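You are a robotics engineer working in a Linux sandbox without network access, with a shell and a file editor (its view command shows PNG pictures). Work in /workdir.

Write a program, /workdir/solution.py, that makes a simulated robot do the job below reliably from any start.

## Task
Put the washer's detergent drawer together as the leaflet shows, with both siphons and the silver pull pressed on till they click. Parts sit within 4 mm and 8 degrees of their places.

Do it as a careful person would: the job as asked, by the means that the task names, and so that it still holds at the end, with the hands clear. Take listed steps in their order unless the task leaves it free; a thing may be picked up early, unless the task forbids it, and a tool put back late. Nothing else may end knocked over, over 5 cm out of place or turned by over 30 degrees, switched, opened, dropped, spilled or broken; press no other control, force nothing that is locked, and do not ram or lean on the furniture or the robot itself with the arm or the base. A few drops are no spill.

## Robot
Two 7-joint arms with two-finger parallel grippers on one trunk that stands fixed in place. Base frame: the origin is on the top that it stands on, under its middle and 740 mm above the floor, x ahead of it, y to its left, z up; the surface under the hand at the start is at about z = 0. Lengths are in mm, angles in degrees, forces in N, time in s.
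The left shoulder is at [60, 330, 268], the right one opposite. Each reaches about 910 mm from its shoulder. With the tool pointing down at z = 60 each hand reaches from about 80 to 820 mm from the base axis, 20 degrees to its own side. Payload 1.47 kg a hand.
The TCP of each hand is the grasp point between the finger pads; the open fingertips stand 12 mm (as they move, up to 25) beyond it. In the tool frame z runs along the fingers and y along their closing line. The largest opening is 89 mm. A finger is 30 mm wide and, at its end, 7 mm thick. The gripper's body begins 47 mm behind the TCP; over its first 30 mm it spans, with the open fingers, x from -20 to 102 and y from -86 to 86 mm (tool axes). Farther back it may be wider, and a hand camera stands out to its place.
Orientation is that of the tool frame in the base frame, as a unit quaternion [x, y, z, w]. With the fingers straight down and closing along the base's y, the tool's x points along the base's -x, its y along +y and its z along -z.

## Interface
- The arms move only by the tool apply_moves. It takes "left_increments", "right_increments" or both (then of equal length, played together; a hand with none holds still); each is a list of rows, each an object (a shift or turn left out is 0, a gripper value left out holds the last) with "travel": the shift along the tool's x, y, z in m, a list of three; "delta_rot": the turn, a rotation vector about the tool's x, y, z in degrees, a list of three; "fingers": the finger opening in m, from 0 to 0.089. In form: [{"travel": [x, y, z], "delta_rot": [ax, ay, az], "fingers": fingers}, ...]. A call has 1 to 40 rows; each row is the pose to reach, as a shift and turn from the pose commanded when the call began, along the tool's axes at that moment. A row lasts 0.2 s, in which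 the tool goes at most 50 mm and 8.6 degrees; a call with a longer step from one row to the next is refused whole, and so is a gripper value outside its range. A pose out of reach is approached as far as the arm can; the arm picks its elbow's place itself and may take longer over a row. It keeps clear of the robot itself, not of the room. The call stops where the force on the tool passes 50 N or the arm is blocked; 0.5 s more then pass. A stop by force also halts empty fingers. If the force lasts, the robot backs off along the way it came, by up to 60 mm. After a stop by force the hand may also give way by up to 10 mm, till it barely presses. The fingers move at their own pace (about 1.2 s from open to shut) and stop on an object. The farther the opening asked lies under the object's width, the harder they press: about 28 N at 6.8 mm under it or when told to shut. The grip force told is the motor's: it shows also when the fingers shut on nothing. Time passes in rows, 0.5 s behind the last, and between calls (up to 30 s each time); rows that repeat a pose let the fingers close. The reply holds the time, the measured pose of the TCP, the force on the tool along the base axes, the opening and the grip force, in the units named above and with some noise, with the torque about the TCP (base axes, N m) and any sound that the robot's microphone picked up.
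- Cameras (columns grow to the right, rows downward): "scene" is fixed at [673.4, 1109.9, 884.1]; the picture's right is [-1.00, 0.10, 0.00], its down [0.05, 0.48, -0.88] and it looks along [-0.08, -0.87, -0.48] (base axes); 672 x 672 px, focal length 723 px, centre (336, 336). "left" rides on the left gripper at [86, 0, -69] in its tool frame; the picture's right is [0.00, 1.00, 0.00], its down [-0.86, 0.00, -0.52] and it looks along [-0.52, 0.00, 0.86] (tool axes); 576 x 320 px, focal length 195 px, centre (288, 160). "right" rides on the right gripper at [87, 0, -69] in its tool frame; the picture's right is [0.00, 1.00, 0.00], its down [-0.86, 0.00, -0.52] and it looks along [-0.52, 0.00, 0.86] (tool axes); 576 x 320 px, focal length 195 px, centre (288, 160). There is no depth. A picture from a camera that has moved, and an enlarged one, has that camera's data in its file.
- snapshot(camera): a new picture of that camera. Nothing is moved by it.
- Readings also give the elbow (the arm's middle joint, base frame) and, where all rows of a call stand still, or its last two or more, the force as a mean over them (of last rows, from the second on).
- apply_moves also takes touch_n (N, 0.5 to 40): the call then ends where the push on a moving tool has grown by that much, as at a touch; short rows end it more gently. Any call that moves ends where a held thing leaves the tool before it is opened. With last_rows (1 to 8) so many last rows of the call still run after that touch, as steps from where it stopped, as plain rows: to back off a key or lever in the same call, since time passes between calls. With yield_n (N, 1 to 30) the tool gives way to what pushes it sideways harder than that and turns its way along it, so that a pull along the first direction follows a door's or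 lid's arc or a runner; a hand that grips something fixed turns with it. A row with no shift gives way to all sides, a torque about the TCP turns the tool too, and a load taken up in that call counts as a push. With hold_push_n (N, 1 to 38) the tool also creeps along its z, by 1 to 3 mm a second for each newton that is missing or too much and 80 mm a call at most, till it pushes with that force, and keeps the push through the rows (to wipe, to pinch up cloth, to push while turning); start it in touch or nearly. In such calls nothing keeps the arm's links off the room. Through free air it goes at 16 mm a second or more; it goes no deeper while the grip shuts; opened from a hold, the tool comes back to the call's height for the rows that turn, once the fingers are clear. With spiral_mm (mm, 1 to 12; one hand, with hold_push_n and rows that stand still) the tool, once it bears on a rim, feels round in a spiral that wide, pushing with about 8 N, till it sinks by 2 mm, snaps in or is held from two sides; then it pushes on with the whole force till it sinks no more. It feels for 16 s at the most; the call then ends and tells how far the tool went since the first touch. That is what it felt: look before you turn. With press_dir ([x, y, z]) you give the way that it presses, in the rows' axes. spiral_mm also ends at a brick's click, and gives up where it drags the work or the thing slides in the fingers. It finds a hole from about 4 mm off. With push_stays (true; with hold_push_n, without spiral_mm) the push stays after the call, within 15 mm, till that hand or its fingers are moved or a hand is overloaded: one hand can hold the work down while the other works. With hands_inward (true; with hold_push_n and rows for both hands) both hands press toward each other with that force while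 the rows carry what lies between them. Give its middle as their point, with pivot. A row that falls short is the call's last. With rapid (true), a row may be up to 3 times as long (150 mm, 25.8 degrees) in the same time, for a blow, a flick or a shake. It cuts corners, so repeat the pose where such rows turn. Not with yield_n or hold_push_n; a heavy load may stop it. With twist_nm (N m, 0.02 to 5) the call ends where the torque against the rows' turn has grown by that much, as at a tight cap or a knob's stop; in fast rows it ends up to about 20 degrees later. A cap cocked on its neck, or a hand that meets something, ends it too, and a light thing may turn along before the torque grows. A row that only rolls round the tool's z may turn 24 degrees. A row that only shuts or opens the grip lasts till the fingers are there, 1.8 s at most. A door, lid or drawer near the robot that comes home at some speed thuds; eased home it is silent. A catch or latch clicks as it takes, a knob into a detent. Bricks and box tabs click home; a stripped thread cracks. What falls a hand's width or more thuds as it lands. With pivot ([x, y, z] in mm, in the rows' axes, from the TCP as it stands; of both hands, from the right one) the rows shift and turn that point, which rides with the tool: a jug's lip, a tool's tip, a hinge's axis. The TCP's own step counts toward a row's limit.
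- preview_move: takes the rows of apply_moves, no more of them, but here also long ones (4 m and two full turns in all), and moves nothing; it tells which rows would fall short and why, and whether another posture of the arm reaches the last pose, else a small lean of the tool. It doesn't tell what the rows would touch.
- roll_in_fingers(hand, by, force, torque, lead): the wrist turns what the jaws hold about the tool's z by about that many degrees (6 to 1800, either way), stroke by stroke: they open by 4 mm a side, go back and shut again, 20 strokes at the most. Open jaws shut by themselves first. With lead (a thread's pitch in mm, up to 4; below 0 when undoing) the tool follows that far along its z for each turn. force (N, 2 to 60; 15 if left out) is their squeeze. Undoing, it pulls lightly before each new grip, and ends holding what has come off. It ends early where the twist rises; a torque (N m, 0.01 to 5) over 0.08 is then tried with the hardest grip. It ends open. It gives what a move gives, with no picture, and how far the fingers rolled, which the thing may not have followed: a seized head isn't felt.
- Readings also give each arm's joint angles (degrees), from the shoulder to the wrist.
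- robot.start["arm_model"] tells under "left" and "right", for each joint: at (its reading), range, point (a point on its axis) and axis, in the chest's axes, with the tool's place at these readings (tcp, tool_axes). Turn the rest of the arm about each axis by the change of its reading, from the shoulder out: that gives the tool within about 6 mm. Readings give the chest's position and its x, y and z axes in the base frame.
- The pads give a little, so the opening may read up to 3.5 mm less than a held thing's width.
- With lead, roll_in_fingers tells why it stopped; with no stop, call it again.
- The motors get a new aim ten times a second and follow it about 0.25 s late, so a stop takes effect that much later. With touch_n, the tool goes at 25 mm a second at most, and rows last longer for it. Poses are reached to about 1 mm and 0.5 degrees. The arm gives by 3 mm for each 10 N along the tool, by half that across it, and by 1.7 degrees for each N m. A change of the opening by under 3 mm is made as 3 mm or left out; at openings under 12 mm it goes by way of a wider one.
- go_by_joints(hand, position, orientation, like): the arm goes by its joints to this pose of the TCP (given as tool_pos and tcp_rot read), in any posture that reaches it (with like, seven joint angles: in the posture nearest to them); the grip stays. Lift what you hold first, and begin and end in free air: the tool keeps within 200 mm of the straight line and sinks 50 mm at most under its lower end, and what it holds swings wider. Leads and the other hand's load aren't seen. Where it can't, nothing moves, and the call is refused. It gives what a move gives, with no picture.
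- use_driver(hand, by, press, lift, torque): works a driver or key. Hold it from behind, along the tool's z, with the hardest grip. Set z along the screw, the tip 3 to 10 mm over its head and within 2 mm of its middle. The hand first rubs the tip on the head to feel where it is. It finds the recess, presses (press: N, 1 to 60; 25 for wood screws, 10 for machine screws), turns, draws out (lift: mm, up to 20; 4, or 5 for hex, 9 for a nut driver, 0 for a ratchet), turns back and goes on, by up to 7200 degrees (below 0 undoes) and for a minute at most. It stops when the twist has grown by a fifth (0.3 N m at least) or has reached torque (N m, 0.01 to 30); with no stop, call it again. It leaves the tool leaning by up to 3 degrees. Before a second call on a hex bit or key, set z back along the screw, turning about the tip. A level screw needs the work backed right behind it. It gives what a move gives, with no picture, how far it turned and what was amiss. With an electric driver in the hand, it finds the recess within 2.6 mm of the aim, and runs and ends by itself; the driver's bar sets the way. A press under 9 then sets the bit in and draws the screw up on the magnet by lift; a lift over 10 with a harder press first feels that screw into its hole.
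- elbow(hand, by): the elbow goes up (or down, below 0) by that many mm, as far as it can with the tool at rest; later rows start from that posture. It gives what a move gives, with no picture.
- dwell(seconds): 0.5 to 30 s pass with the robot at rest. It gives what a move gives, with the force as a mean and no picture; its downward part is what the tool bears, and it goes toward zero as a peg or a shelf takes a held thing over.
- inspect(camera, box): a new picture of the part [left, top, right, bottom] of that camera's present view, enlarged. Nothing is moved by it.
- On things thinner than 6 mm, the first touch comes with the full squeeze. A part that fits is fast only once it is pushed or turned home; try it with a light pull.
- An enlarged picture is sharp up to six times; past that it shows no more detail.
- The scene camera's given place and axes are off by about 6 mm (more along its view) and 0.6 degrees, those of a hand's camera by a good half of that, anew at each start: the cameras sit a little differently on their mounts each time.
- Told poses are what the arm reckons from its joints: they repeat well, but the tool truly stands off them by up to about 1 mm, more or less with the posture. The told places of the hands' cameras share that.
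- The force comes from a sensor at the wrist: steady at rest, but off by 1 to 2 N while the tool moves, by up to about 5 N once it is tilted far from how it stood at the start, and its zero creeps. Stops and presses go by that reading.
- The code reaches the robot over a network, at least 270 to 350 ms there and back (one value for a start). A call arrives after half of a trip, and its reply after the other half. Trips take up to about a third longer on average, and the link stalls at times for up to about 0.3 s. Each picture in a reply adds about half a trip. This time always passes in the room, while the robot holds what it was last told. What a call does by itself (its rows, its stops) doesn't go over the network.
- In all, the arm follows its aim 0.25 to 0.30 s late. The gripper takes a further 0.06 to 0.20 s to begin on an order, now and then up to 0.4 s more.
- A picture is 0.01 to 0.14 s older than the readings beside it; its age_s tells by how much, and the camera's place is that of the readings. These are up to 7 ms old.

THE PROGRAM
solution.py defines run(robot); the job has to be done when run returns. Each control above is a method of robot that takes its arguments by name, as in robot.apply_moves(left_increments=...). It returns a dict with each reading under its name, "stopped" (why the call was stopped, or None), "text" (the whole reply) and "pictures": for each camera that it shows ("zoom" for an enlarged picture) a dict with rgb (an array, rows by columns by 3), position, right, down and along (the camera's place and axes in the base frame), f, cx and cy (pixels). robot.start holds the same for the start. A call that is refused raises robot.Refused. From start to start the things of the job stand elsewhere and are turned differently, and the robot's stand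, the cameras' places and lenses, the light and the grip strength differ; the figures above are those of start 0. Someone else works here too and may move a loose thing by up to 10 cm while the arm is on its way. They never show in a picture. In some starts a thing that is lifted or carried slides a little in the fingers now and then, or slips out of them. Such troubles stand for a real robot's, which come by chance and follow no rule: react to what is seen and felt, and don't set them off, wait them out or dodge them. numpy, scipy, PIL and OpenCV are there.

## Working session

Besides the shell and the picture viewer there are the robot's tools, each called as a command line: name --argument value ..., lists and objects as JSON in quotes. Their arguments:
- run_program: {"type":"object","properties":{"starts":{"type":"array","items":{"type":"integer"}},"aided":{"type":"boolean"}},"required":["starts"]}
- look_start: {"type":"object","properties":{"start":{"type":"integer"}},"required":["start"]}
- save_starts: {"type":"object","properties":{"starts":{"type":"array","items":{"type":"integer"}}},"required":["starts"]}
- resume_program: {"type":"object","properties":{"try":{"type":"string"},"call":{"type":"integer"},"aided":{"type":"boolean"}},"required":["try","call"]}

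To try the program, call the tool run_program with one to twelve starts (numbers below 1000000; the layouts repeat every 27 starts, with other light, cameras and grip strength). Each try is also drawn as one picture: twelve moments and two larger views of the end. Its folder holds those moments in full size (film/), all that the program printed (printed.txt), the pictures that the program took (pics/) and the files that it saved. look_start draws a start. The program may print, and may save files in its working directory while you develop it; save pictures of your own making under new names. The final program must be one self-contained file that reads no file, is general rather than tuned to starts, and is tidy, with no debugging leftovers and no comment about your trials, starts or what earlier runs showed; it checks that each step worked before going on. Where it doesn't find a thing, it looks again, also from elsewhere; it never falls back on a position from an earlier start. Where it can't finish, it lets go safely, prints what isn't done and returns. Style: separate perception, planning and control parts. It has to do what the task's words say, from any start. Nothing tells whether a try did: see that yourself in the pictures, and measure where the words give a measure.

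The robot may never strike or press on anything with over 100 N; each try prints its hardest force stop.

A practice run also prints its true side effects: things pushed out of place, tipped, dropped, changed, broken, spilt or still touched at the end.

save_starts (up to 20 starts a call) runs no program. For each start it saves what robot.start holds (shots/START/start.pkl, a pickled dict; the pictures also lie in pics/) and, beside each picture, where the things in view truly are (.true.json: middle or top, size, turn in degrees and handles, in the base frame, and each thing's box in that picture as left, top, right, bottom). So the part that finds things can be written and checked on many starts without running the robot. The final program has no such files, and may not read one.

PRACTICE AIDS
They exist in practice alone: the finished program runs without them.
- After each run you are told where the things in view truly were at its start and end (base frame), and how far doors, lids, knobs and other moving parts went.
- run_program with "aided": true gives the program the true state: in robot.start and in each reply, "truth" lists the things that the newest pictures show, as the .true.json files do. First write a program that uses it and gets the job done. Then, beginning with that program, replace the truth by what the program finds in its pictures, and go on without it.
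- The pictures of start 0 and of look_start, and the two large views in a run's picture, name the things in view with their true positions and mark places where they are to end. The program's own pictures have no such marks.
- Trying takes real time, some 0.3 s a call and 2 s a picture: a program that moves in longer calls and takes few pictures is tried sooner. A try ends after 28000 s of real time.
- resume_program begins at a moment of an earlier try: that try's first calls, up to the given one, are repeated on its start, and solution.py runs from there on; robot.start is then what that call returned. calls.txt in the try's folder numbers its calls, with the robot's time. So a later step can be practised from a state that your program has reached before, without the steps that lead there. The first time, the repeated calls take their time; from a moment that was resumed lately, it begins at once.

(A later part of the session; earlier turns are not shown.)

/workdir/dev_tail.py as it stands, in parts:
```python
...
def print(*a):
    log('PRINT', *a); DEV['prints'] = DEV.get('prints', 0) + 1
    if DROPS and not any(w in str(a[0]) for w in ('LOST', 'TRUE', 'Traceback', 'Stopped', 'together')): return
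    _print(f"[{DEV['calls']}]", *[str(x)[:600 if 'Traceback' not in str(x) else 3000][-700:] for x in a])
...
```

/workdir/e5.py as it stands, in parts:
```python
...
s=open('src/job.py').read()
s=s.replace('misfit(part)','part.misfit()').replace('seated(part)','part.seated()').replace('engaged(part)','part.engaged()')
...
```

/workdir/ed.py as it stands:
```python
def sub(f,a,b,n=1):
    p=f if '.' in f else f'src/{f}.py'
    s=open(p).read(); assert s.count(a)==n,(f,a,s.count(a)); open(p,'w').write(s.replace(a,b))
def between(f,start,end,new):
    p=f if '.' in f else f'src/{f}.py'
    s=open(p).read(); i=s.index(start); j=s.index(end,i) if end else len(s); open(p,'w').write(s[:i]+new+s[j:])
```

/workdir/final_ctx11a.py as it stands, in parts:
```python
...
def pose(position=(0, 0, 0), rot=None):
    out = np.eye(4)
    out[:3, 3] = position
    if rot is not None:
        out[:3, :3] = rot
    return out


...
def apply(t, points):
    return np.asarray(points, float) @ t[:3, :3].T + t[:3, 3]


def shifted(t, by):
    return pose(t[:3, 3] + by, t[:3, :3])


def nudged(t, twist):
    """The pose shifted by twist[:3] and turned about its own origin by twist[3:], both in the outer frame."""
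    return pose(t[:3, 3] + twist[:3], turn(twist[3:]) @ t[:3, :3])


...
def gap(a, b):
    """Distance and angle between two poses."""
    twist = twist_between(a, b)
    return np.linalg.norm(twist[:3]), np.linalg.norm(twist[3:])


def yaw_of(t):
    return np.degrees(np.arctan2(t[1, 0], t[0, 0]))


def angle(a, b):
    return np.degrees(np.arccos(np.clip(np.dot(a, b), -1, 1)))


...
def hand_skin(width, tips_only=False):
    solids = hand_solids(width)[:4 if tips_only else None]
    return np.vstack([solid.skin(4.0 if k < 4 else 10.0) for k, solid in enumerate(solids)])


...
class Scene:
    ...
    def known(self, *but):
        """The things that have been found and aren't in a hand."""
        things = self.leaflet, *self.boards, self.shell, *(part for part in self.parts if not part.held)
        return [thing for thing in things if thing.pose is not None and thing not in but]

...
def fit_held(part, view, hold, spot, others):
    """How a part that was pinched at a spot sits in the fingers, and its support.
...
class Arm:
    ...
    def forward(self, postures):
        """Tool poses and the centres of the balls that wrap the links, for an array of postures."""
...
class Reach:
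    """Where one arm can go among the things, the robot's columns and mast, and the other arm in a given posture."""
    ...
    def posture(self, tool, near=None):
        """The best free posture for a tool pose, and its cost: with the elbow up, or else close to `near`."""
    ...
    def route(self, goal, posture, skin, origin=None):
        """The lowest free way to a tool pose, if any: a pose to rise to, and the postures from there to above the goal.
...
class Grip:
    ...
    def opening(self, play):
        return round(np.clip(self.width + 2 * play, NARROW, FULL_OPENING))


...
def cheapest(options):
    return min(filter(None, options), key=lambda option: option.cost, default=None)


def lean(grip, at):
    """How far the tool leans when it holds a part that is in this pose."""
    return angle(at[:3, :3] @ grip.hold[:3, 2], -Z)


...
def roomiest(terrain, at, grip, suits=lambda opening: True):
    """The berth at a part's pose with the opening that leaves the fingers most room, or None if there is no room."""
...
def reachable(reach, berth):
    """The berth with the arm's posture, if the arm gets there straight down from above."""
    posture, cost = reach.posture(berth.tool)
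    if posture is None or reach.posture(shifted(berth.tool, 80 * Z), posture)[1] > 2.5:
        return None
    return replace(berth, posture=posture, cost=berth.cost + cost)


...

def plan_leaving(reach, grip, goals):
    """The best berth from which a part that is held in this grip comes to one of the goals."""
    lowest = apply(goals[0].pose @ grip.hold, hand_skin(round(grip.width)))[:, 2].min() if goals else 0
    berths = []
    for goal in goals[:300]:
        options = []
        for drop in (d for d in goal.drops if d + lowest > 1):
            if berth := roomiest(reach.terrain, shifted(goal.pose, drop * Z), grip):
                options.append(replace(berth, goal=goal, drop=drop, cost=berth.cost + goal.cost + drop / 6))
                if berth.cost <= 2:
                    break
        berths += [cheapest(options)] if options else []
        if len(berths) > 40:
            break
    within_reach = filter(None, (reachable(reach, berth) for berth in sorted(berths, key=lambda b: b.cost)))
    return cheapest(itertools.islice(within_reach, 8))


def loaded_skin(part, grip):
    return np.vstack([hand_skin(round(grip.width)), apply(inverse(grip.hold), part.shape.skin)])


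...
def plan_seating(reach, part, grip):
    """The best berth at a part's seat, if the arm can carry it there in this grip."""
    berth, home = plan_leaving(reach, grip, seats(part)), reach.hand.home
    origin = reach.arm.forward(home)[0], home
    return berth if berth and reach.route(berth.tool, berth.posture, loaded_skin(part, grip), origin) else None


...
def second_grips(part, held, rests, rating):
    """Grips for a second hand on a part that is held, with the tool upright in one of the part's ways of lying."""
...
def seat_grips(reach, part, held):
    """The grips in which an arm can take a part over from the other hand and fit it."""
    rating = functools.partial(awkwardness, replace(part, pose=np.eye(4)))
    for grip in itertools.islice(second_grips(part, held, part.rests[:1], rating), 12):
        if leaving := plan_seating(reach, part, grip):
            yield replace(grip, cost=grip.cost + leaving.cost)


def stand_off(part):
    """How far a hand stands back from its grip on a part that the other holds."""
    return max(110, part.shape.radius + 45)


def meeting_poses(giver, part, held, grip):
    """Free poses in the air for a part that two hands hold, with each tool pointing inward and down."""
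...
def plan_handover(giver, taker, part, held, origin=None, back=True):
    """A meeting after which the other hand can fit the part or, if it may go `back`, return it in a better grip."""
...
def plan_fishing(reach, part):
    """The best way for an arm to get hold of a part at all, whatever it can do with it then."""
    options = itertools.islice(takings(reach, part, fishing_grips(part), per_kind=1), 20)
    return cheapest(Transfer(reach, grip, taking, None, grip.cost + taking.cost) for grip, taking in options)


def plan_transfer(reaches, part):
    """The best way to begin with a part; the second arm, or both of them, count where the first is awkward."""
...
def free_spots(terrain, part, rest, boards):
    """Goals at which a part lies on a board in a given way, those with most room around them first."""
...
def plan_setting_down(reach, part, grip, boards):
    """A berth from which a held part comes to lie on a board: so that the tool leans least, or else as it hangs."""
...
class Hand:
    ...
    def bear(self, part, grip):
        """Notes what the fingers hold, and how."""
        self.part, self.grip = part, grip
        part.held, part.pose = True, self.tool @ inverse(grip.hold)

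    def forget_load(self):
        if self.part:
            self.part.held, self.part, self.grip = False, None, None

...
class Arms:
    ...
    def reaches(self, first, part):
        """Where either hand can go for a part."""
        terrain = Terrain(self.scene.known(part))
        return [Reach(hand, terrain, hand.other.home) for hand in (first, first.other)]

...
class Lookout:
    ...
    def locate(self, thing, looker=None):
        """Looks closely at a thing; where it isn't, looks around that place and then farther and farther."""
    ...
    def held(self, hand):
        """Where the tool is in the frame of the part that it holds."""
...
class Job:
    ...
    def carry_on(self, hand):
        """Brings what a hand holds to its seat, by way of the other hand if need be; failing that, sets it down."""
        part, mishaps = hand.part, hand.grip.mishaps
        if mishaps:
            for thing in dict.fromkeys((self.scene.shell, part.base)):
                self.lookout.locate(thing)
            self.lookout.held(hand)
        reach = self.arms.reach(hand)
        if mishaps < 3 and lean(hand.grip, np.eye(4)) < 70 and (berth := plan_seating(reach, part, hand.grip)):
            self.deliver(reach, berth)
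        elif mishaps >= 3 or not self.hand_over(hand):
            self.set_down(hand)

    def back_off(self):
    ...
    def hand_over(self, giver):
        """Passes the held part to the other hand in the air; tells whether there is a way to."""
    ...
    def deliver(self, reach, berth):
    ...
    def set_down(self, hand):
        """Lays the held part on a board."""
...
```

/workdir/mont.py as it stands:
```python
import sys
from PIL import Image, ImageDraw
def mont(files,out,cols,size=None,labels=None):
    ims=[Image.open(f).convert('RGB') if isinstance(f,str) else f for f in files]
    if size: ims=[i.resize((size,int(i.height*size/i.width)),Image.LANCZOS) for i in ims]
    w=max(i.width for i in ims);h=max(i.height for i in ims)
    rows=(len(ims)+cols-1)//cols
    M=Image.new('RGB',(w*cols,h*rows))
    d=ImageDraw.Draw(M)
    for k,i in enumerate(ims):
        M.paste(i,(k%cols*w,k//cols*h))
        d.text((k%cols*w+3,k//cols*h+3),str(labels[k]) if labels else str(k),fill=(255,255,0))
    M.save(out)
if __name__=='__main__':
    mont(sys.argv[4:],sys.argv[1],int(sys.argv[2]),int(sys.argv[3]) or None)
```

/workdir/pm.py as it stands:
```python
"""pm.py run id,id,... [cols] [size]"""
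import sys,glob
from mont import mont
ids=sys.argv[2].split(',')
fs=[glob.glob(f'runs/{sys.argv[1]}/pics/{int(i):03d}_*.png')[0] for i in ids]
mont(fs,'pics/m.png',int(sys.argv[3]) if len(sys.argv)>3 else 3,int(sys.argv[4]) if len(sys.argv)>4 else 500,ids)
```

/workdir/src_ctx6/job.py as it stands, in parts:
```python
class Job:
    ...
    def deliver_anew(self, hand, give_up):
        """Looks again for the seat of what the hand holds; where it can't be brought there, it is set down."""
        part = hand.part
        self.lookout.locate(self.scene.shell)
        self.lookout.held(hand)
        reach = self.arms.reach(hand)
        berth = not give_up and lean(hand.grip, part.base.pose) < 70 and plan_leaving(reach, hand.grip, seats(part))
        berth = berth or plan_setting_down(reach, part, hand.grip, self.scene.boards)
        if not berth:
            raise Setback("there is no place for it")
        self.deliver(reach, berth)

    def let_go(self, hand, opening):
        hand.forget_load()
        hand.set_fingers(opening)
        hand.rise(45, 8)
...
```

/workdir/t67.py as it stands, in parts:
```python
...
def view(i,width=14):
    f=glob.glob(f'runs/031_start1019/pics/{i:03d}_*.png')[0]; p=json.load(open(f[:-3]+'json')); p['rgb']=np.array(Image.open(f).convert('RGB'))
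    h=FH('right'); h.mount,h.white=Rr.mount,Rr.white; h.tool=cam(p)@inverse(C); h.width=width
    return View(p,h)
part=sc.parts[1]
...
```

```bash
cd /workdir && export OMP_NUM_THREADS=1 OPENBLAS_NUM_THREADS=1 && cat off.py ed.py | head -80; python pm.py 031_start1019 156,159,162,173 2 700; grep -v '^$' runs/031_start1019/printed.txt | head -20
```

```text
import pickle,sys,os,time,glob
import numpy as np
np.set_printoptions(precision=2,suppress=True,linewidth=220)
for f in 'geom parts vision scene kin room grasp hand look job'.split():
    if os.path.exists(f'src/{f}.py'): exec(compile(open(f'src/{f}.py').read(),f'src/{f}.py','exec'))
class FakeRobot:
    def __init__(s,n): s.start=pickle.load(open(f'shots/{n}/start.pkl','rb'))
from PIL import Image, ImageDraw
from mont import mont
class FH:
    def __init__(s,n): s.name=n; s.mount=np.eye(4); s.white=np.float32([0.02,-0.07]); s.part=None; s.other=None
def load(run):
    log,truth=pickle.load(open(f'runs/{run}/log.pkl','rb')); H={n:FH(n) for n in ('left','right')}; V=[]
    for z in log:
        h=H[z['hand']]; h.tool,h.width=z['tool'],z['width']; z['rgb']=cv2.imdecode(z['png'],1)
        v=View(z,h); v.tag=z['tag']; v.truth=z.get('truth'); V.append(v)
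    return H,V,truth
TN={'shell':'detergent drawer shell','leaflet':'detergent drawer leaflet','front panel':'drawer front panel','silver pull':'silver drawer pull'}
def tn(t): return TN.get(t.name,t.name)
def overlay(v,items,scale=1,mask=True):
    im=v.rgb.copy()
    if mask: im[~v.clear]=im[~v.clear]//2+np.uint8([0,0,100])
    im=cv2.resize(im,None,fx=scale,fy=scale,interpolation=cv2.INTER_CUBIC)
    for shape,T in items:
        if T is None: continue
        P,t,o,outl,idx=shape.visible_edges(apply(inverse(T),v.camera[:3,3]))
        for u,ol in zip((v.project(apply(T,P))+.5)*scale-.5,outl):
            if abs(u).max()<5000: cv2.circle(im,tuple(int(x) for x in np.round(u*16)),12,(255,0,0) if ol else (0,255,255),-1,cv2.LINE_AA,4)
    return Image.fromarray(im)

def err(t,at,T):
    c=apply(at,t.shape.middle); tr=T[tn(t)]
    tilt=np.degrees(np.arccos(np.clip(at[2,2],-1,1)))
    dy=(yaw_of(at)-tr['yaw']+180/t.twins)%(360/t.twins)-180/t.twins
    return f"d={np.linalg.norm(c-tr['centre']):5.1f} dz={c[2]-tr['centre'][2]:4.1f} tilt {tilt:4.0f}/{tr['tilt']:3.0f} dyaw {dy:5.1f}"
def whiten(H,V,shell):
    for h in H.values():
        h.white=np.median(np.vstack([v.chroma()[v.silhouette(shell.shape.solids,shell.pose,0)&v.clear] for v in V if v.hand is h and v.tag.startswith('shell')]),axis=0)

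def log(*a): print(*a)
def truth(*a): return ''
def load2(run):
    """views of a dev run, each with its own frozen hand"""
    L,T=pickle.load(open(f'runs/{run}/log.pkl','rb')); V=[]
    for z in L:
        h=FH(z['hand']); h.tool,h.width,h.mount,h.white=z['tool'],z['width'],z['mount'],z['white']; z['rgb']=cv2.imdecode(z['png'],1)
        if z['rgb'] is None or z['rgb'].ndim<3: V.append(None); continue
        v=View(z,h); v.truth=z['truth']; v.poses=z['poses']; v.call=z['call']; V.append(v)
    return V
def scene_at(v):
    sc=Scene()
    for t in (sc.leaflet,*sc.boards,sc.shell,*sc.parts): t.pose=v.poses.get(t.name)
    return sc
def show(V,ids,cols=3,size=500,out='pics/m.png',only=None):
    ims=[]
    for i in ids:
        sc=scene_at(V[i]); ims.append(overlay(V[i],[(t.shape,t.pose) for t in sc.known() if only is None or any(o in t.name for o in only)],mask=False))
    mont(ims,out,cols,size,ids)
def sub(f,a,b,n=1):
    p=f if '.' in f else f'src/{f}.py'
    s=open(p).read(); assert s.count(a)==n,(f,a,s.count(a)); open(p,'w').write(s.replace(a,b))
def between(f,start,end,new):
    p=f if '.' in f else f'src/{f}.py'
    s=open(p).read(); i=s.index(start); j=s.index(end,i) if end else len(s); open(p,'w').write(s[:i]+new+s[j:])
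The blue siphon: there is no place for it.
The blue siphon: there is no place for it.
The blue siphon: there is no place for it.
The blue siphon: there is no place for it.
The blue siphon: the swing was stopped (right hand): the held thing left the tool; the commanded pose is now the measured one.
The blue siphon: the blue siphon isn't to be seen.
The blue siphon: the blue siphon isn't to be seen.
The blue siphon: the blue siphon isn't to be seen.
The blue siphon: the blue siphon isn't to be seen.
The blue siphon: the blue siphon isn't to be seen.
The blue siphon: the blue siphon isn't to be seen.
Stopped: the blue siphon won't go in.
Not fitted: blue siphon, release catch, orange flap, teal flap, dark sieve, slotted cover, gel cup, front panel, silver pull.
```

View /workdir/pics/m.png

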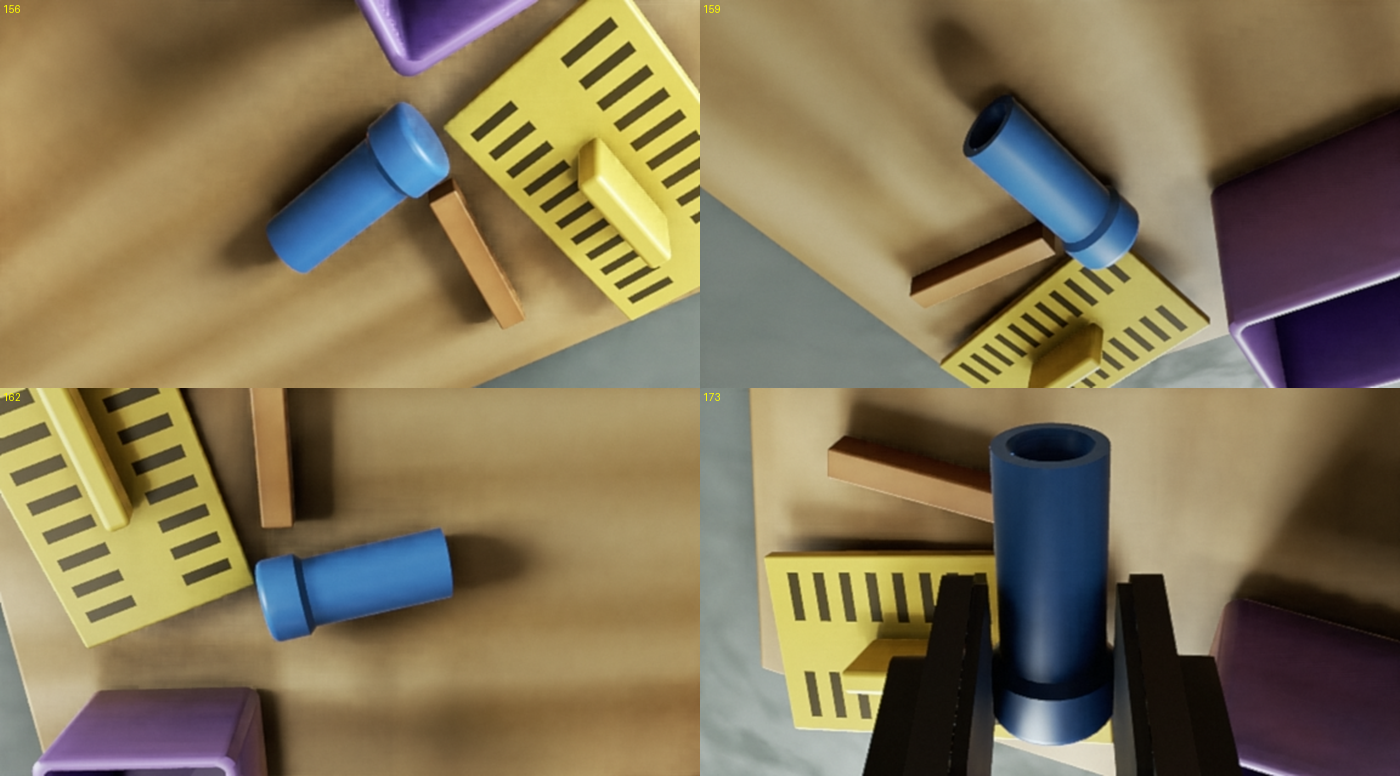

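```bash
cd /workdir && export OMP_NUM_THREADS=1 OPENBLAS_NUM_THREADS=1 && cat > t69.py <<'EOF'
__name__='x'
exec(open('t67.py').read())
v=view(173,21); print(v.tool)
rs=A.reaches(Rr,part)
t0=time.time(); tr=plan_transfer(rs,part); print(time.time()-t0,tr.cost,tr.leaving,tr.grip.pinch,tr.taking.tool,tr.reach.hand.name)
tf=plan_fishing(rs[0],part); print('fish',tf.cost,tf.taking.tool,tf.taking.posture)
for name,g,b in (('plan',tr.grip,tr.taking),('fish',tf.grip,tf.taking)):
    h=Rr; h.tool=shifted(b.tool,45*Z); h.joints=rs[0].posture(h.tool,b.posture)[0]; old=part.pose; h.bear(part,g)
    reach=A.reach(h)
    t0=time.time(); s=plan_setting_down(reach,part,g,sc.boards); print(name,'set down',f'{time.time()-t0:.1f}s',s and (s.cost,s.goal.pose[:3,3],s.goal.pose[:3,2],s.drop))
    t0=time.time(); m=plan_handover(*A.reaches(h,part),part,g); print(name,'handover',f'{time.time()-t0:.1f}s',m and (m.cost,m.giving.tool[:3,3]))
    h.forget_load(); part.pose=old; h.joints=h.home; h.tool=h.arm.forward(h.home)[0]
print([ (t.name,t.middle,round(yaw_of(t.pose))) for t in (sc.leaflet,*sc.boards,sc.shell)])
EOF
python t69.py
```

```text
0.7923340565822128 [ 796.94 -188.34   16.95] [-0.19  0.98  0.06]
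[[   0.16   -0.95    0.26  789.66]
 [  -0.99   -0.17   -0.02 -175.95]
 [   0.07   -0.25   -0.96   84.33]
 [   0.      0.      0.      1.  ]]
24.574817895889282 9.744779700318702 None Pinch(spot=(0, 0, 42), axis=array([1., 0., 0.]), width=21.200000000000003, cost=0, depths=(3, 5, 7)) [[   0.16   -0.95    0.27  788.92]
 [  -0.99   -0.17   -0.02 -176.14]
 [   0.06   -0.26   -0.96   39.24]
 [   0.      0.      0.      1.  ]] right
fish 9.744779700318702 [[   0.16   -0.95    0.27  788.92]
 [  -0.99   -0.17   -0.02 -176.14]
 [   0.06   -0.26   -0.96   39.24]
 [   0.      0.      0.      1.  ]] [14.62 58.76 -2.83 63.54 -3.3  43.07 96.  ]
plan set down 0.1s (np.float64(1.8388573471260448), array([ 823.4 , -264.12,   16.52]), array([-0.5 ,  0.86,  0.05]), 0)
plan handover 2.5s None
fish set down 0.1s (np.float64(1.8388573471260448), array([ 823.4 , -264.12,   16.52]), array([-0.5 ,  0.86,  0.05]), 0)
fish handover 2.5s None
[('leaflet', array([495.73, 101.82, 132.34]), -19), ('insert board', array([ 785.7 , -219.03,   11.  ]), 1), ('panel board', array([ 280.45, -245.87,   11.  ]), 6), ('shell', array([ 536.44, -266.56,   20.  ]), 92)]
```

```bash
cd /workdir && sed -n 150,260p runs/031_start1019/calls.txt | cut -c1-220
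```

```text
150 361.1 s inspect
151 362.7 s go_by_joints
152 364.2 s go_by_joints
153 366.4 s go_by_joints
154 368.0 s go_by_joints
155 368.3 s inspect
156 370.1 s go_by_joints
157 372.2 s go_by_joints
158 373.5 s go_by_joints
159 374.5 s apply_moves
160 374.9 s inspect
161 377.7 s snapshot
162 378.2 s snapshot
163 378.7 s inspect
164 384.2 s go_by_joints
165 385.8 s go_by_joints
166 387.2 s go_by_joints
167 387.6 s inspect
168 389.9 s go_by_joints
169 391.5 s go_by_joints
170 392.9 s go_by_joints
171 394.4 s go_by_joints
172 394.7 s inspect
173 396.6 s go_by_joints
174 398.0 s go_by_joints
175 399.4 s go_by_joints
176 399.8 s inspect
177 402.6 s snapshot
178 403.1 s snapshot
179 403.6 s inspect
180 409.4 s go_by_joints
181 410.8 s go_by_joints
182 412.1 s go_by_joints
183 412.5 s inspect
184 414.9 s go_by_joints
185 416.3 s go_by_joints
186 417.7 s go_by_joints
187 419.3 s go_by_joints
188 419.6 s inspect
189 421.6 s go_by_joints
190 422.9 s go_by_joints
191 425.1 s go_by_joints
192 425.4 s inspect
193 428.2 s snapshot
194 428.7 s snapshot
195 429.2 s inspect
196 431.8 s go_by_joints
197 433.1 s go_by_joints
198 434.4 s go_by_joints
199 434.8 s inspect
200 437.1 s go_by_joints
201 438.4 s go_by_joints
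202 439.9 s go_by_joints
203 441.4 s go_by_joints
204 441.7 s inspect
205 443.6 s go_by_joints
206 445.2 s go_by_joints
207 447.0 s apply_moves
208 449.2 s go_by_joints
209 450.8 s apply_moves
210 451.2 s inspect
211 453.4 s go_by_joints
212 453.8 s inspect
213 455.6 s go_by_joints
214 455.9 s inspect
215 460.0 s snapshot
216 461.9 s go_by_joints
217 462.3 s snapshot
218 465.1 s go_by_joints
219 465.5 s snapshot
220 469.1 s go_by_joints
221 469.4 s inspect
222 472.8 s go_by_joints
223 473.2 s inspect
224 476.1 s go_by_joints
225 477.4 s apply_moves
226 477.7 s inspect
227 481.6 s snapshot
228 483.9 s go_by_joints
229 484.2 s snapshot
230 486.0 s go_by_joints
231 486.4 s snapshot
232 489.1 s go_by_joints
233 489.5 s snapshot
234 491.7 s go_by_joints
235 494.3 s go_by_joints
236 494.8 s snapshot
237 497.6 s go_by_joints
238 497.9 s snapshot
239 499.9 s go_by_joints
240 500.2 s snapshot
241 501.7 s go_by_joints
242 502.0 s snapshot
243 504.8 s go_by_joints
244 505.2 s snapshot
245 508.9 s go_by_joints
246 509.9 s apply_moves
247 510.3 s snapshot
248 514.9 s go_by_joints
249 515.2 s inspect
250 517.6 s go_by_joints
251 517.9 s inspect
252 519.8 s go_by_joints
253 520.1 s inspect
254 523.8 s snapshot
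255 525.8 s go_by_joints
256 526.1 s snapshot
257 529.1 s go_by_joints
258 529.5 s snapshot
259 531.4 s go_by_joints
260 531.8 s snapshot
```

```bash
cd /workdir && cut -c1-200 runs/032_start1019/printed.txt | sed -n 1,140p
```

```text
[239] Stopped: dev stop.
[240] Not fitted: release catch, orange flap, teal flap, dark sieve, slotted cover, gel cup, front panel, silver pull.
[240] TRUE worst 501.8 mm silver pull, 89 deg; off: ['release catch', 'orange flap', 'teal flap', 'dark sieve', 'slotted cover', 'gel cup', 'front panel', 'silver pull'] real 611s
```

```bash
cd /workdir && sed -n 95,150p runs/031_start1019/calls.txt | tr '\n' ';' | cut -c1-2000; echo; ls runs/032_start1019; grep -n -A3 -E "plan|meeting|no place|siphon:" runs/032_start1019/log.txt | cut -c1-220 | head -90
```

```text
95 230.6 s go_by_joints;96 232.1 s go_by_joints;97 233.7 s go_by_joints;98 234.1 s inspect;99 234.7 s inspect;100 237.8 s apply_moves;101 239.7 s apply_moves;102 240.0 s inspect;103 240.6 s inspect;104 242.9 s apply_moves;105 244.8 s apply_moves;106 248.1 s apply_moves;107 252.2 s apply_moves;108 253.6 s apply_moves;109 255.7 s apply_moves;110 257.2 s apply_moves;111 259.0 s go_by_joints;112 261.4 s go_by_joints;113 263.3 s apply_moves;114 266.3 s apply_moves;115 266.6 s inspect;116 268.7 s apply_moves;117 270.7 s apply_moves;118 274.1 s apply_moves;119 275.6 s apply_moves;120 277.1 s apply_moves;121 278.5 s apply_moves;122 280.0 s apply_moves;123 282.0 s apply_moves;124 282.3 s inspect;125 283.1 s inspect;126 286.5 s go_by_joints;127 288.1 s apply_moves;128 288.4 s inspect;129 292.2 s go_by_joints;130 295.6 s go_by_joints;131 295.9 s inspect;132 299.1 s go_by_joints;133 299.5 s inspect;134 301.3 s snapshot;135 301.8 s snapshot;136 334.6 s go_by_joints;137 336.1 s apply_moves;138 338.9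 s apply_moves;139 339.3 s inspect;140 342.4 s apply_moves;141 344.2 s apply_moves;142 346.3 s apply_moves;143 346.6 s inspect;144 352.5 s apply_moves;145 354.3 s go_by_joints;146 355.8 s go_by_joints;147 357.3 s go_by_joints;148 359.4 s go_by_joints;149 360.7 s go_by_joints;150 361.1 s inspect;

calls.txt
film
film.png
log.pkl
log.txt
pics
printed.txt
solution.py
state_105.pkl
state_56.pkl
37:[67 v26 172s] plan right to seat cost 12.2 grip 1.5 w25 pick tilt 20 camup False open 41 c1.8 | place tilt 67 open 41 drop 4 c3.8
38-[71 v27 185s] in view 103.50
39-[71 v27 185s] confirm pink siphon 0.84 [-0.17 -0.16 0.13 0.09 0.12 0.67] |T d=[ 0.1 -0.8 -0.8] tilt 87/87 dyaw 1.4
40-[72 v27 188s] settled 1 [0.45 0.35 0.49]
--
77:[115 v40 261s] plan right PASS cost 10.2 grip 8.8 w48 pick tilt 8 open 64 c1.4 skims False
78-[119 v41 295s] in view 92.00
79-[119 v41 295s] confirm blue siphon 0.83 [-0.03 0.01 0.15 0. -0. 0.05] |T d=[-0. -1.4 -1.2] tilt 86/87 dyaw -1.9
80-[119 v41 295s] settled 0 [0.16 0.45 0.22]
--
100:[143 v48 342s] plan right PASS cost 20.7 grip 5.3 w18 pick tilt 17 open 34 c3.5 skims False
101-[147 v49 383s] in view 102.00
102-[147 v49 383s] confirm blue siphon 0.80 [-0.73 0.72 0.3 0.01 -0.31 -0.58] |T d=[-0.1 -0.4 -1.4] tilt 87/87 dyaw 3.8
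103-[148 v49 386s] settled 1 [0.08 0.12 0.11]
--
124:[178 v61 439s] plan right PASS cost 21.2 grip 5.4 w18 pick tilt 18 open 34 c3.7 skims False
125-[182 v62 477s] in view 102.50
126-[182 v62 477s] confirm blue siphon 0.84 [-0.37 -0.23 -0.23 0.01 -0.01 -0.04] |T d=[ 0. -1. -1.3] tilt 87/87 dyaw -4.1
127-[182 v62 477s] settled 0 [0.68 0.01 0.55]
--
131:[186 v63 484s] meeting [446.38 -23.04 196.32] [ 0.18 0.96 -0.21] [ 0.18 -0.46 -0.87] 21.20 7.50 12.40
132-[193 v64 498s] held 0.81 17.20 [-0.21 -0.49 -0.07 0. -0.38 0.02] |T d=[ 0.5 -0.9 -0.2] tilt 28/28 dyaw -1.8
133-[197 v65 508s] offered blue siphon 0.84 [-1.01 -0.1 -1.33 0.46 0.33 -0.11] |T d=[-0.4 -1.1 -1.4] tilt 27/28 dyaw -2.0
134-[199 v65 512s] over [ 0.14 -0.4 0.05 0.16 -0.27 0.09] [-0.2 0.1 0.1]
```

```bash
cd /workdir && export OMP_NUM_THREADS=1 OPENBLAS_NUM_THREADS=1 && ls runs/031_start1019/pics | grep png | tr '\n' ' ' | cut -c1-2500; cat > t69.py <<'EOF'
__name__='x'
exec(open('t67.py').read())
v=view(173,21)
rs=A.reaches(Rr,part)
tf=plan_fishing(rs[0],part); g,b=tf.grip,tf.taking
h=Rr; h.tool=v.tool; h.joints=rs[0].posture(h.tool,b.posture)[0]; old=part.pose; h.bear(part,g)
hold,share=fit_held(part,v,g.hold,g.pinch.spot,sc.known()); print(share,gap(hold,g.hold),g.plays)
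rng=np.random.default_rng(0)
for k in range(8):
    gg=replace(g,hold=hold@nudged(np.eye(4),rng.normal(size=6)*(k>0)))
    h.bear(part,gg); reach=A.reach(h)
    t0=time.time(); s=plan_setting_down(reach,part,gg,sc.boards); print('set down',f'{time.time()-t0:.1f}s',s and (s.cost,s.goal.pose[:3,3],s.goal.pose[:3,2],s.drop))
for rest in part.rests:
    G=free_spots(reach.terrain,part,rest,sc.boards); print(len(G))
EOF
python t69.py
```

```text
000_left.png 000_right.png 000_scene.png 011_left.png 013_left.png 016_left.png 020_right.png 022_right.png 025_right.png 029_right.png 033_right.png 036_right.png 040_right.png 042_right.png 046_right.png 049_right.png 051_right.png 054_right.png 056_right.png 064_left.png 068_left.png 070_left.png 073_left.png 081_zoom.png 083_zoom.png 086_zoom.png 087_right.png 088_left.png 091_zoom.png 094_zoom.png 096_zoom.png 097_right.png 098_left.png 100_zoom.png 103_zoom.png 105_zoom.png 106_right.png 107_left.png 112_zoom.png 117_zoom.png 122_zoom.png 123_zoom.png 127_zoom.png 128_zoom.png 141_zoom.png 151_zoom.png 152_zoom.png 156_zoom.png 159_zoom.png 162_zoom.png 163_right.png 164_left.png 169_zoom.png 173_zoom.png 181_zoom.png 186_zoom.png 192_zoom.png 193_right.png 194_left.png 195_zoom.png 199_zoom.png 205_zoom.png 209_zoom.png 210_right.png 211_left.png 212_zoom.png 216_zoom.png 222_zoom.png 226_zoom.png 227_right.png 228_left.png 229_zoom.png 233_zoom.png 239_zoom.png 245_zoom.png 247_zoom.png 249_zoom.png 250_right.png 253_right.png 255_right.png 257_zoom.png 259_zoom.png 262_zoom.png 263_right.png 265_right.png 267_right.png 270_right.png 273_right.png 275_right.png 277_right.png 279_right.png 281_right.png 284_right.png 287_zoom.png 289_zoom.png 291_zoom.png 292_right.png 294_right.png 296_right.png 298_right.png 300_right.png 302_right.png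 305_right.png 308_right.png 310_right.png 312_right.png 315_left.png 317_left.png 319_left.png 323_right.png 325_right.png 327_right.png 330_zoom.png 332_zoom.png 334_zoom.png 335_right.png 339_zoom.png 341_zoom.png 343_zoom.png 344_right.png 346_right.png 349_right.png 352_zoom.png 354_zoom.png 356_zoom.png 357_right.png 360_right.png 362_right.png 364_right.png 366_right.png 368_right.png 370_right.png 374_right.png 378_right.png 380_right.png 382_zoom.png 384_zoom.png 386_zoom.png 387_right.png 389_right.png 391_right.png 394_right.png 399_right.png 402_right.png 406_right.png 408_right.png 410_right.png 412_right.png 415_left.png 418_left.png 420_left.png 423_right.png 425_right.png 427_right.png 430_zoom.png 432_zoom.png 434_zoom.png 435_right.png 438_zoom.png 440_zoom.png 443_zoom.png 444_right.png 446_right.png 449_right.png 452_zoom.png 454_zoom.png 456_zoom.png 457_right.png 459_right.png 461_right.png 463_right.png 465_right.png 467_right.png 470_right.png 475_right.png 477_right.png 479_right.png 483_zoom.png 485_zoom.png 487_zoom.png 488_right.png 490_right.png 492_right.png 494_right.png 497_right.png 4
0.7923340565822128 [ 796.94 -188.34   16.95] [-0.19  0.98  0.06]
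0.8219320488546342 (np.float64(2.4215174196372304), np.float64(0.436022737880832)) (8, 5, 3, 1.5)
set down 0.1s (np.float64(1.8368873314928726), array([ 823.4 , -264.12,   16.52]), array([-0.5 ,  0.86,  0.05]), 0)
set down 0.2s None
set down 0.1s (np.float64(1.9481406794992537), array([ 832.1 , -255.27,   16.52]), array([-0.86,  0.5 ,  0.05]), 0)
set down 0.1s (np.float64(2.2460007498669885), array([ 823.06, -222.63,   16.79]), array([-0.5 , -0.86,  0.05]), 0)
set down 0.1s (np.float64(1.9866975091535182), array([ 832.1 , -255.27,   16.52]), array([-0.86,  0.5 ,  0.05]), 0)
set down 0.1s (np.float64(1.8223650406797816), array([ 823.4 , -264.12,   16.52]), array([-0.5 ,  0.86,  0.05]), 0)
set down 0.1s (np.float64(2.242041605075096), array([ 823.06, -222.63,   16.79]), array([-0.5 , -0.86,  0.05]), 0)
set down 0.1s (np.float64(1.8211880374821472), array([ 823.4 , -264.12,   16.52]), array([-0.5 ,  0.86,  0.05]), 0)
728
503
728
```

```bash
cd /workdir && export OMP_NUM_THREADS=1 OPENBLAS_NUM_THREADS=1 && cat > t69.py <<'EOF'
__name__='x'
exec(open('t67.py').read())
v=view(173,21)
rs=A.reaches(Rr,part)
tf=plan_fishing(rs[0],part); g,b=tf.grip,tf.taking
h=Rr; h.tool=v.tool; h.joints=rs[0].posture(h.tool,b.posture)[0]; old=part.pose; h.bear(part,g)
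hold,share=fit_held(part,v,g.hold,g.pinch.spot,sc.known()); print(share,gap(hold,g.hold),g.plays)
rng=np.random.default_rng(0)
_pl=plan_leaving
def plan_leaving(reach,grip,goals):
    r=_pl(reach,grip,goals)
    if r is None:
        lowest = apply(goals[0].pose @ grip.hold, hand_skin(round(grip.width)))[:, 2].min() if goals else 0
        print('  fail',len(goals),lowest,[bool(roomiest(reach.terrain,shifted(gl.pose,10*Z),grip)) for gl in goals[:10]])
    return r
for k in range(40):
    gg=replace(g,hold=hold@nudged(np.eye(4),rng.normal(size=6)*(k>0)))
    h.bear(part,gg); reach=A.reach(h)
    t0=time.time(); s=plan_setting_down(reach,part,gg,sc.boards); print('set down',f'{time.time()-t0:.1f}s',s and (s.cost,s.goal.pose[:3,3],s.goal.pose[:3,2],s.drop))
EOF
python t69.py
```

```text
0.7923340565822128 [ 796.94 -188.34   16.95] [-0.19  0.98  0.06]
0.8219320488546342 (np.float64(2.4215174196372304), np.float64(0.436022737880832)) (8, 5, 3, 1.5)
set down 0.1s (np.float64(1.8368873314928726), array([ 823.4 , -264.12,   16.52]), array([-0.5 ,  0.86,  0.05]), 0)
  fail 508 16.4048357906883 [True, True, True, True, True, True, True, True, True, True]
  fail 506 21.28229285280086 [True, True, True, True, True, True, True, True, True, True]
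set down 0.2s None
set down 0.1s (np.float64(1.9481406794992537), array([ 832.1 , -255.27,   16.52]), array([-0.86,  0.5 ,  0.05]), 0)
set down 0.1s (np.float64(2.2460007498669885), array([ 823.06, -222.63,   16.79]), array([-0.5 , -0.86,  0.05]), 0)
set down 0.1s (np.float64(1.9866975091535182), array([ 832.1 , -255.27,   16.52]), array([-0.86,  0.5 ,  0.05]), 0)
set down 0.1s (np.float64(1.8223650406797816), array([ 823.4 , -264.12,   16.52]), array([-0.5 ,  0.86,  0.05]), 0)
set down 0.1s (np.float64(2.242041605075096), array([ 823.06, -222.63,   16.79]), array([-0.5 , -0.86,  0.05]), 0)
set down 0.1s (np.float64(1.8211880374821472), array([ 823.4 , -264.12,   16.52]), array([-0.5 ,  0.86,  0.05]), 0)
set down 0.1s (np.float64(2.022929083271699), array([ 832.1 , -255.27,   16.52]), array([-0.86,  0.5 ,  0.05]), 0)
set down 0.1s (np.float64(1.8687212837236253), array([ 823.4 , -264.12,   16.52]), array([-0.5 ,  0.86,  0.05]), 0)
set down 0.1s (np.float64(1.956691765614908), array([ 832.1 , -255.27,   16.52]), array([-0.86,  0.5 ,  0.05]), 0)
  fail 508 15.15250725261875 [True, True, True, True, True, True, True, True, True, True]
  fail 505 20.252925255241834 [True, True, True, True, True, True, True, True, True, True]
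set down 0.2s None
  fail 508 14.093591239230701 [True, True, True, True, True, True, True, True, True, True]
  fail 507 18.759645196569988 [True, True, True, True, True, True, True, True, True, True]
set down 0.2s None
set down 0.1s (np.float64(1.8762402768792426), array([ 823.4 , -264.12,   16.52]), array([-0.5 ,  0.86,  0.05]), 0)
set down 0.1s (np.float64(2.1635911831257477), array([ 831.9 , -231.33,   16.79]), array([-0.86, -0.5 ,  0.05]), 0)
set down 0.1s (np.float64(1.8864821283460336), array([ 823.4 , -264.12,   16.52]), array([-0.5 ,  0.86,  0.05]), 0)
set down 0.1s (np.float64(1.964478134456351), array([ 832.1 , -255.27,   16.52]), array([-0.86,  0.5 ,  0.05]), 0)
  fail 508 15.002097792474245 [True, True, True, True, True, True, True, True, True, True]
  fail 507 19.67728536727882 [True, True, True, True, True, True, True, True, True, True]
set down 0.2s None
set down 0.1s (np.float64(1.8187160064903183), array([ 823.4 , -264.12,   16.52]), array([-0.5 ,  0.86,  0.05]), 0)
set down 0.1s (np.float64(1.8383520237437507), array([ 823.4 , -264.12,   16.52]), array([-0.5 ,  0.86,  0.05]), 0)
set down 0.1s (np.float64(1.982140062024334), array([ 832.1 , -255.27,   16.52]), array([-0.86,  0.5 ,  0.05]), 0)
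  fail 508 16.19451352053281 [True, True, True, True, True, True, True, True, True, True]
  fail 508 20.880818313357633 [True, True, True, True, True, True, True, True, True, True]
set down 0.2s None
set down 0.1s (np.float64(2.1307568345247443), array([ 831.9 , -231.33,   16.79]), array([-0.86, -0.5 ,  0.05]), 0)
set down 0.1s (np.float64(1.8224139133091015), array([ 823.4 , -264.12,   16.52]), array([-0.5 ,  0.86,  0.05]), 0)
set down 0.1s (np.float64(1.9767664456145555), array([ 832.1 , -255.27,   16.52]), array([-0.86,  0.5 ,  0.05]), 0)
set down 0.1s (np.float64(1.877242954826487), array([ 823.4 , -264.12,   16.52]), array([-0.5 ,  0.86,  0.05]), 0)
  fail 508 16.97393804923123 [True, True, True, True, True, True, True, True, True, True]
  fail 505 22.394016091931572 [True, True, True, True, True, True, True, True, True, True]
set down 0.2s None
set down 0.1s (np.float64(1.874998091971345), array([ 823.4 , -264.12,   16.52]), array([-0.5 ,  0.86,  0.05]), 0)
set down 0.1s (np.float64(1.8709069649163106), array([ 823.4 , -264.12,   16.52]), array([-0.5 ,  0.86,  0.05]), 0)
set down 0.1s (np.float64(2.272226088381693), array([ 823.06, -222.63,   16.79]), array([-0.5 , -0.86,  0.05]), 0)
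set down 0.1s (np.float64(1.9728222681226468), array([ 832.1 , -255.27,   16.52]), array([-0.86,  0.5 ,  0.05]), 0)
  fail 508 15.273007654724392 [True, True, True, True, True, True, True, True, True, True]
  fail 509 19.441987887033005 [True, True, True, True, True, True, True, True, True, True]
set down 0.2s None
set down 0.1s (np.float64(2.2492529980707827), array([ 823.06, -222.63,   16.79]), array([-0.5 , -0.86,  0.05]), 0)
  fail 508 16.351342603969666 [True, True, True, True, True, True, True, True, True, True]
  fail 503 20.661508229167268 [True, True, True, True, True, True, True, True, True, True]
set down 0.2s None
  fail 508 15.657372953755711 [True, True, True, True, True, True, True, True, True, True]
  fail 509 20.519514414874116 [True, True, True, True, True, True, True, True, True, True]
set down 0.2s None
set down 0.1s (np.float64(1.8106391401658741), array([ 823.4 , -264.12,   16.52]), array([-0.5 ,  0.86,  0.05]), 0)
set down 0.1s (np.float64(2.15191900772911), array([ 831.9 , -231.33,   16.79]), array([-0.86, -0.5 ,  0.05]), 0)
set down 0.1s (np.float64(2.085427411439868), array([ 831.9 , -231.33,   16.79]), array([-0.86, -0.5 ,  0.05]), 0)
set down 0.1s (np.float64(1.9223668165520351), array([ 832.1 , -255.27,   16.52]), array([-0.86,  0.5 ,  0.05]), 0)
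  fail 508 18.030837644034083 [True, True, True, True, True, True, True, True, True, True]
  fail 510 20.817199865740285 [True, True, True, True, True, True, True, True, True, True]
set down 0.2s None
```

```bash
cd /workdir && export OMP_NUM_THREADS=1 OPENBLAS_NUM_THREADS=1 && python - <<'EOF'
exec(open('ed.py').read())
between('grasp','def plan_leaving(','def loaded_skin(','''def plan_leaving(reach, grip, goals):
    """The best berth from which a part that is held in this grip comes to one of the first goals within reach."""
    def berth_at(goal):
        options = []
        for drop in goal.drops:
            if berth := roomiest(reach.terrain, shifted(goal.pose, drop * Z), grip):
                options.append(replace(berth, goal=goal, drop=drop, cost=berth.cost + goal.cost + drop / 6))
                if berth.cost <= 2:
                    break
        return options and reachable(reach, cheapest(options))

    return cheapest(itertools.islice(filter(None, map(berth_at, goals)), 16))


''')
sub('job','''        part, mishaps = hand.part, hand.grip.mishaps
        if mishaps:
            for thing in dict.fromkeys((self.scene.shell, part.base)):
                self.lookout.locate(thing)
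            self.lookout.held(hand)
        reach = self.arms.reach(hand)
        if mishaps < 3 and lean(hand.grip, np.eye(4)) < 70 and (berth := plan_seating(reach, part, hand.grip)):
            self.deliver(reach, berth)
        elif mishaps >= 3 or not self.hand_over(hand):
            self.set_down(hand)
''','''        part = hand.part
        if hand.grip.mishaps >= 3:
            return self.set_down(hand)
        if hand.grip.mishaps:
            for thing in dict.fromkeys((self.scene.shell, part.base)):
                self.lookout.locate(thing)
            self.lookout.held(hand)
        reach = self.arms.reach(hand)
        if lean(hand.grip, np.eye(4)) < 70 and (berth := plan_seating(reach, part, hand.grip)):
            self.deliver(reach, berth)
        elif not self.hand_over(hand):
            self.set_down(hand)
''')
EOF
sed -i 's/^_pl=plan_leaving/_pl=plan_leaving/' t69.py; python t69.py | head -30; cat t47.py
```

```text
0.7923340565822128 [ 796.94 -188.34   16.95] [-0.19  0.98  0.06]
0.8219320488546342 (np.float64(2.4215174196372304), np.float64(0.436022737880832)) (8, 5, 3, 1.5)
set down 0.2s (np.float64(1.8368873314928726), array([ 823.4 , -264.12,   16.52]), array([-0.5 ,  0.86,  0.05]), 0)
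set down 0.2s (np.float64(2.1524285730768935), array([ 786.46, -267.98,   16.52]), array([0.  , 1.  , 0.05]), 0)
set down 0.2s (np.float64(1.9481406794992537), array([ 832.1 , -255.27,   16.52]), array([-0.86,  0.5 ,  0.05]), 0)
set down 0.2s (np.float64(2.2460007498669885), array([ 823.06, -222.63,   16.79]), array([-0.5 , -0.86,  0.05]), 0)
set down 0.2s (np.float64(1.9866975091535182), array([ 832.1 , -255.27,   16.52]), array([-0.86,  0.5 ,  0.05]), 0)
set down 0.2s (np.float64(1.8223650406797816), array([ 823.4 , -264.12,   16.52]), array([-0.5 ,  0.86,  0.05]), 0)
set down 0.2s (np.float64(2.242041605075096), array([ 823.06, -222.63,   16.79]), array([-0.5 , -0.86,  0.05]), 0)
set down 0.2s (np.float64(1.8211880374821472), array([ 823.4 , -264.12,   16.52]), array([-0.5 ,  0.86,  0.05]), 0)
set down 0.2s (np.float64(2.022929083271699), array([ 832.1 , -255.27,   16.52]), array([-0.86,  0.5 ,  0.05]), 0)
set down 0.2s (np.float64(1.8687212837236253), array([ 823.4 , -264.12,   16.52]), array([-0.5 ,  0.86,  0.05]), 0)
set down 0.2s (np.float64(1.956691765614908), array([ 832.1 , -255.27,   16.52]), array([-0.86,  0.5 ,  0.05]), 0)
set down 0.2s (np.float64(2.196285271939937), array([ 786.46, -267.98,   16.52]), array([0.  , 1.  , 0.05]), 0)
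set down 0.2s (np.float64(2.1716302629402344), array([ 786.46, -267.98,   16.52]), array([0.  , 1.  , 0.05]), 0)
set down 0.2s (np.float64(1.8762402768792426), array([ 823.4 , -264.12,   16.52]), array([-0.5 ,  0.86,  0.05]), 0)
set down 0.2s (np.float64(2.1635911831257477), array([ 831.9 , -231.33,   16.79]), array([-0.86, -0.5 ,  0.05]), 0)
set down 0.2s (np.float64(1.8864821283460336), array([ 823.4 , -264.12,   16.52]), array([-0.5 ,  0.86,  0.05]), 0)
set down 0.2s (np.float64(1.964478134456351), array([ 832.1 , -255.27,   16.52]), array([-0.86,  0.5 ,  0.05]), 0)
set down 0.2s (np.float64(2.157307267209815), array([ 786.46, -267.98,   16.52]), array([0.  , 1.  , 0.05]), 0)
set down 0.2s (np.float64(1.8187160064903183), array([ 823.4 , -264.12,   16.52]), array([-0.5 ,  0.86,  0.05]), 0)
set down 0.2s (np.float64(1.8383520237437507), array([ 823.4 , -264.12,   16.52]), array([-0.5 ,  0.86,  0.05]), 0)
set down 0.2s (np.float64(1.982140062024334), array([ 832.1 , -255.27,   16.52]), array([-0.86,  0.5 ,  0.05]), 0)
set down 0.2s (np.float64(2.1352505928823318), array([ 786.46, -267.98,   16.52]), array([0.  , 1.  , 0.05]), 0)
set down 0.2s (np.float64(2.1307568345247443), array([ 831.9 , -231.33,   16.79]), array([-0.86, -0.5 ,  0.05]), 0)
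set down 0.2s (np.float64(1.8224139133091015), array([ 823.4 , -264.12,   16.52]), array([-0.5 ,  0.86,  0.05]), 0)
set down 0.2s (np.float64(1.9767664456145555), array([ 832.1 , -255.27,   16.52]), array([-0.86,  0.5 ,  0.05]), 0)
set down 0.2s (np.float64(1.877242954826487), array([ 823.4 , -264.12,   16.52]), array([-0.5 ,  0.86,  0.05]), 0)
set down 0.2s (np.float64(2.1883270689810352), array([ 786.46, -267.98,   16.52]), array([0.  , 1.  , 0.05]), 0)
set down 0.2s (np.float64(1.874998091971345), array([ 823.4 , -264.12,   16.52]), array([-0.5 ,  0.86,  0.05]), 0)
"""planning regression over the layouts: t47.py srcdir half [idxs]"""
import sys
exec(open('t26.py').read().split("if __name__")[0].replace("open('off.py').read()","open('off.py').read().replace('src/',sys.argv[1]+'/')"))
runs={}
for r in sorted(glob.glob('runs/01[789]_start*')+glob.glob('runs/02[1-9]_start*')):
    if len(glob.glob(r+'/state_*'))>=1: runs[int(r.split('start')[1])%27]=r[5:]
for lay in sorted(runs)[int(sys.argv[2])::2]:
    out=[]
    for idx in map(int,sys.argv[3].split(',')) if len(sys.argv)>3 else range(10):
        run=runs[lay]; f=sorted(glob.glob(f'runs/{run}/state_*.pkl'),key=lambda s:int(s.split('_')[-1][:-4]))
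        sc,A=setup(run,idx); p=sc.parts[idx]
        # pose as closely examined
        if 'L' not in globals() or L[0]!=run: L=(run,[(z['call'],z['poses']) for z in pickle.load(open(f'runs/{run}/log.pkl','rb'))[0]],open(f'runs/{run}/log.txt').read())
        import re
        m=re.search(r'CHECKPOINT '+p.name+r'.*?v(\d+) \d+s\] (plan|DRAG)',L[2],re.S)
        if m: p.pose=L[1][int(m[1])][1].get(p.name,p.pose)
        t0=time.time(); tr=plan_transfer(A.reaches(A.nearest(p.middle),p),p)
        out.append((f"{tr.reach.hand.name[0]}{'' if tr.leaving else 'P'}{tr.cost:.0f}" if tr else 'NONE')+(f'({time.time()-t0:.0f}s)' if time.time()-t0>10 else ''))
    print(f'{lay:2}',*(f'{o:9}' for o in out),flush=True)
```

```bash
cd /workdir && export OMP_NUM_THREADS=1 OPENBLAS_NUM_THREADS=1 && cat > t70.py <<'EOF'
__name__='x'
exec(open('t67.py').read())
v=view(173,21)
rs=A.reaches(Rr,part)
tf=plan_fishing(rs[0],part); g,b=tf.grip,tf.taking
h=Rr; h.tool=v.tool; h.joints=rs[0].posture(h.tool,b.posture)[0]; old=part.pose; h.bear(part,g)
giver,taker=A.reaches(h,part)
opts=list(itertools.islice(seat_grips(taker,part,g),6)); print('seat grips',[(o.pinch.spot,round(o.cost,1)) for o in opts])
others=list(itertools.islice(second_grips(part,g,part.rests,lambda q:q.cost),20)); print(len(others))
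rets=[q for q in others if any(seat_grips(giver,part,q))]; print('returns',len(rets))
back=pose(-stand_off(part)*Z)
for grip in opts+rets[:4]:
    C=collections.Counter(); first=None
    for n,at in enumerate(meeting_poses(giver,part,g,grip)):
        tools=at@g.hold,at@grip.hold
        (offer,strain),(take,stretch)=giver.posture(tools[0]),taker.posture(tools[1])
        if not np.isfinite(strain): C['giver']+=1; continue
        if not np.isfinite(stretch): C['taker']+=1; continue
        if giver.posture(tools[0]@back,offer)[1]>=2.5: C['back']+=1; continue
        waiting,beside=tools[1]@back,Reach(taker.hand,taker.terrain,offer)
        wait,shift=beside.posture(waiting,take)
        if shift>=2.5: C['wait']+=1; continue
        if not giver.route(tools[0],offer,loaded_skin(part,g),None): C['route1']+=1; continue
        if not beside.route(waiting,wait,hand_skin(grip.opening(6))): C['route2']+=1; continue
        C['ok']+=1
        if C['ok']<3: print('  ok',n,apply(at,part.shape.middle),strain,stretch)
    print(grip.pinch.spot,angle(g.hold[:3,2],grip.hold[:3,2]),dict(C))
EOF
python t70.py
```

```text
0.7923340565822128 [ 796.94 -188.34   16.95] [-0.19  0.98  0.06]
seat grips []
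0
returns 0
```

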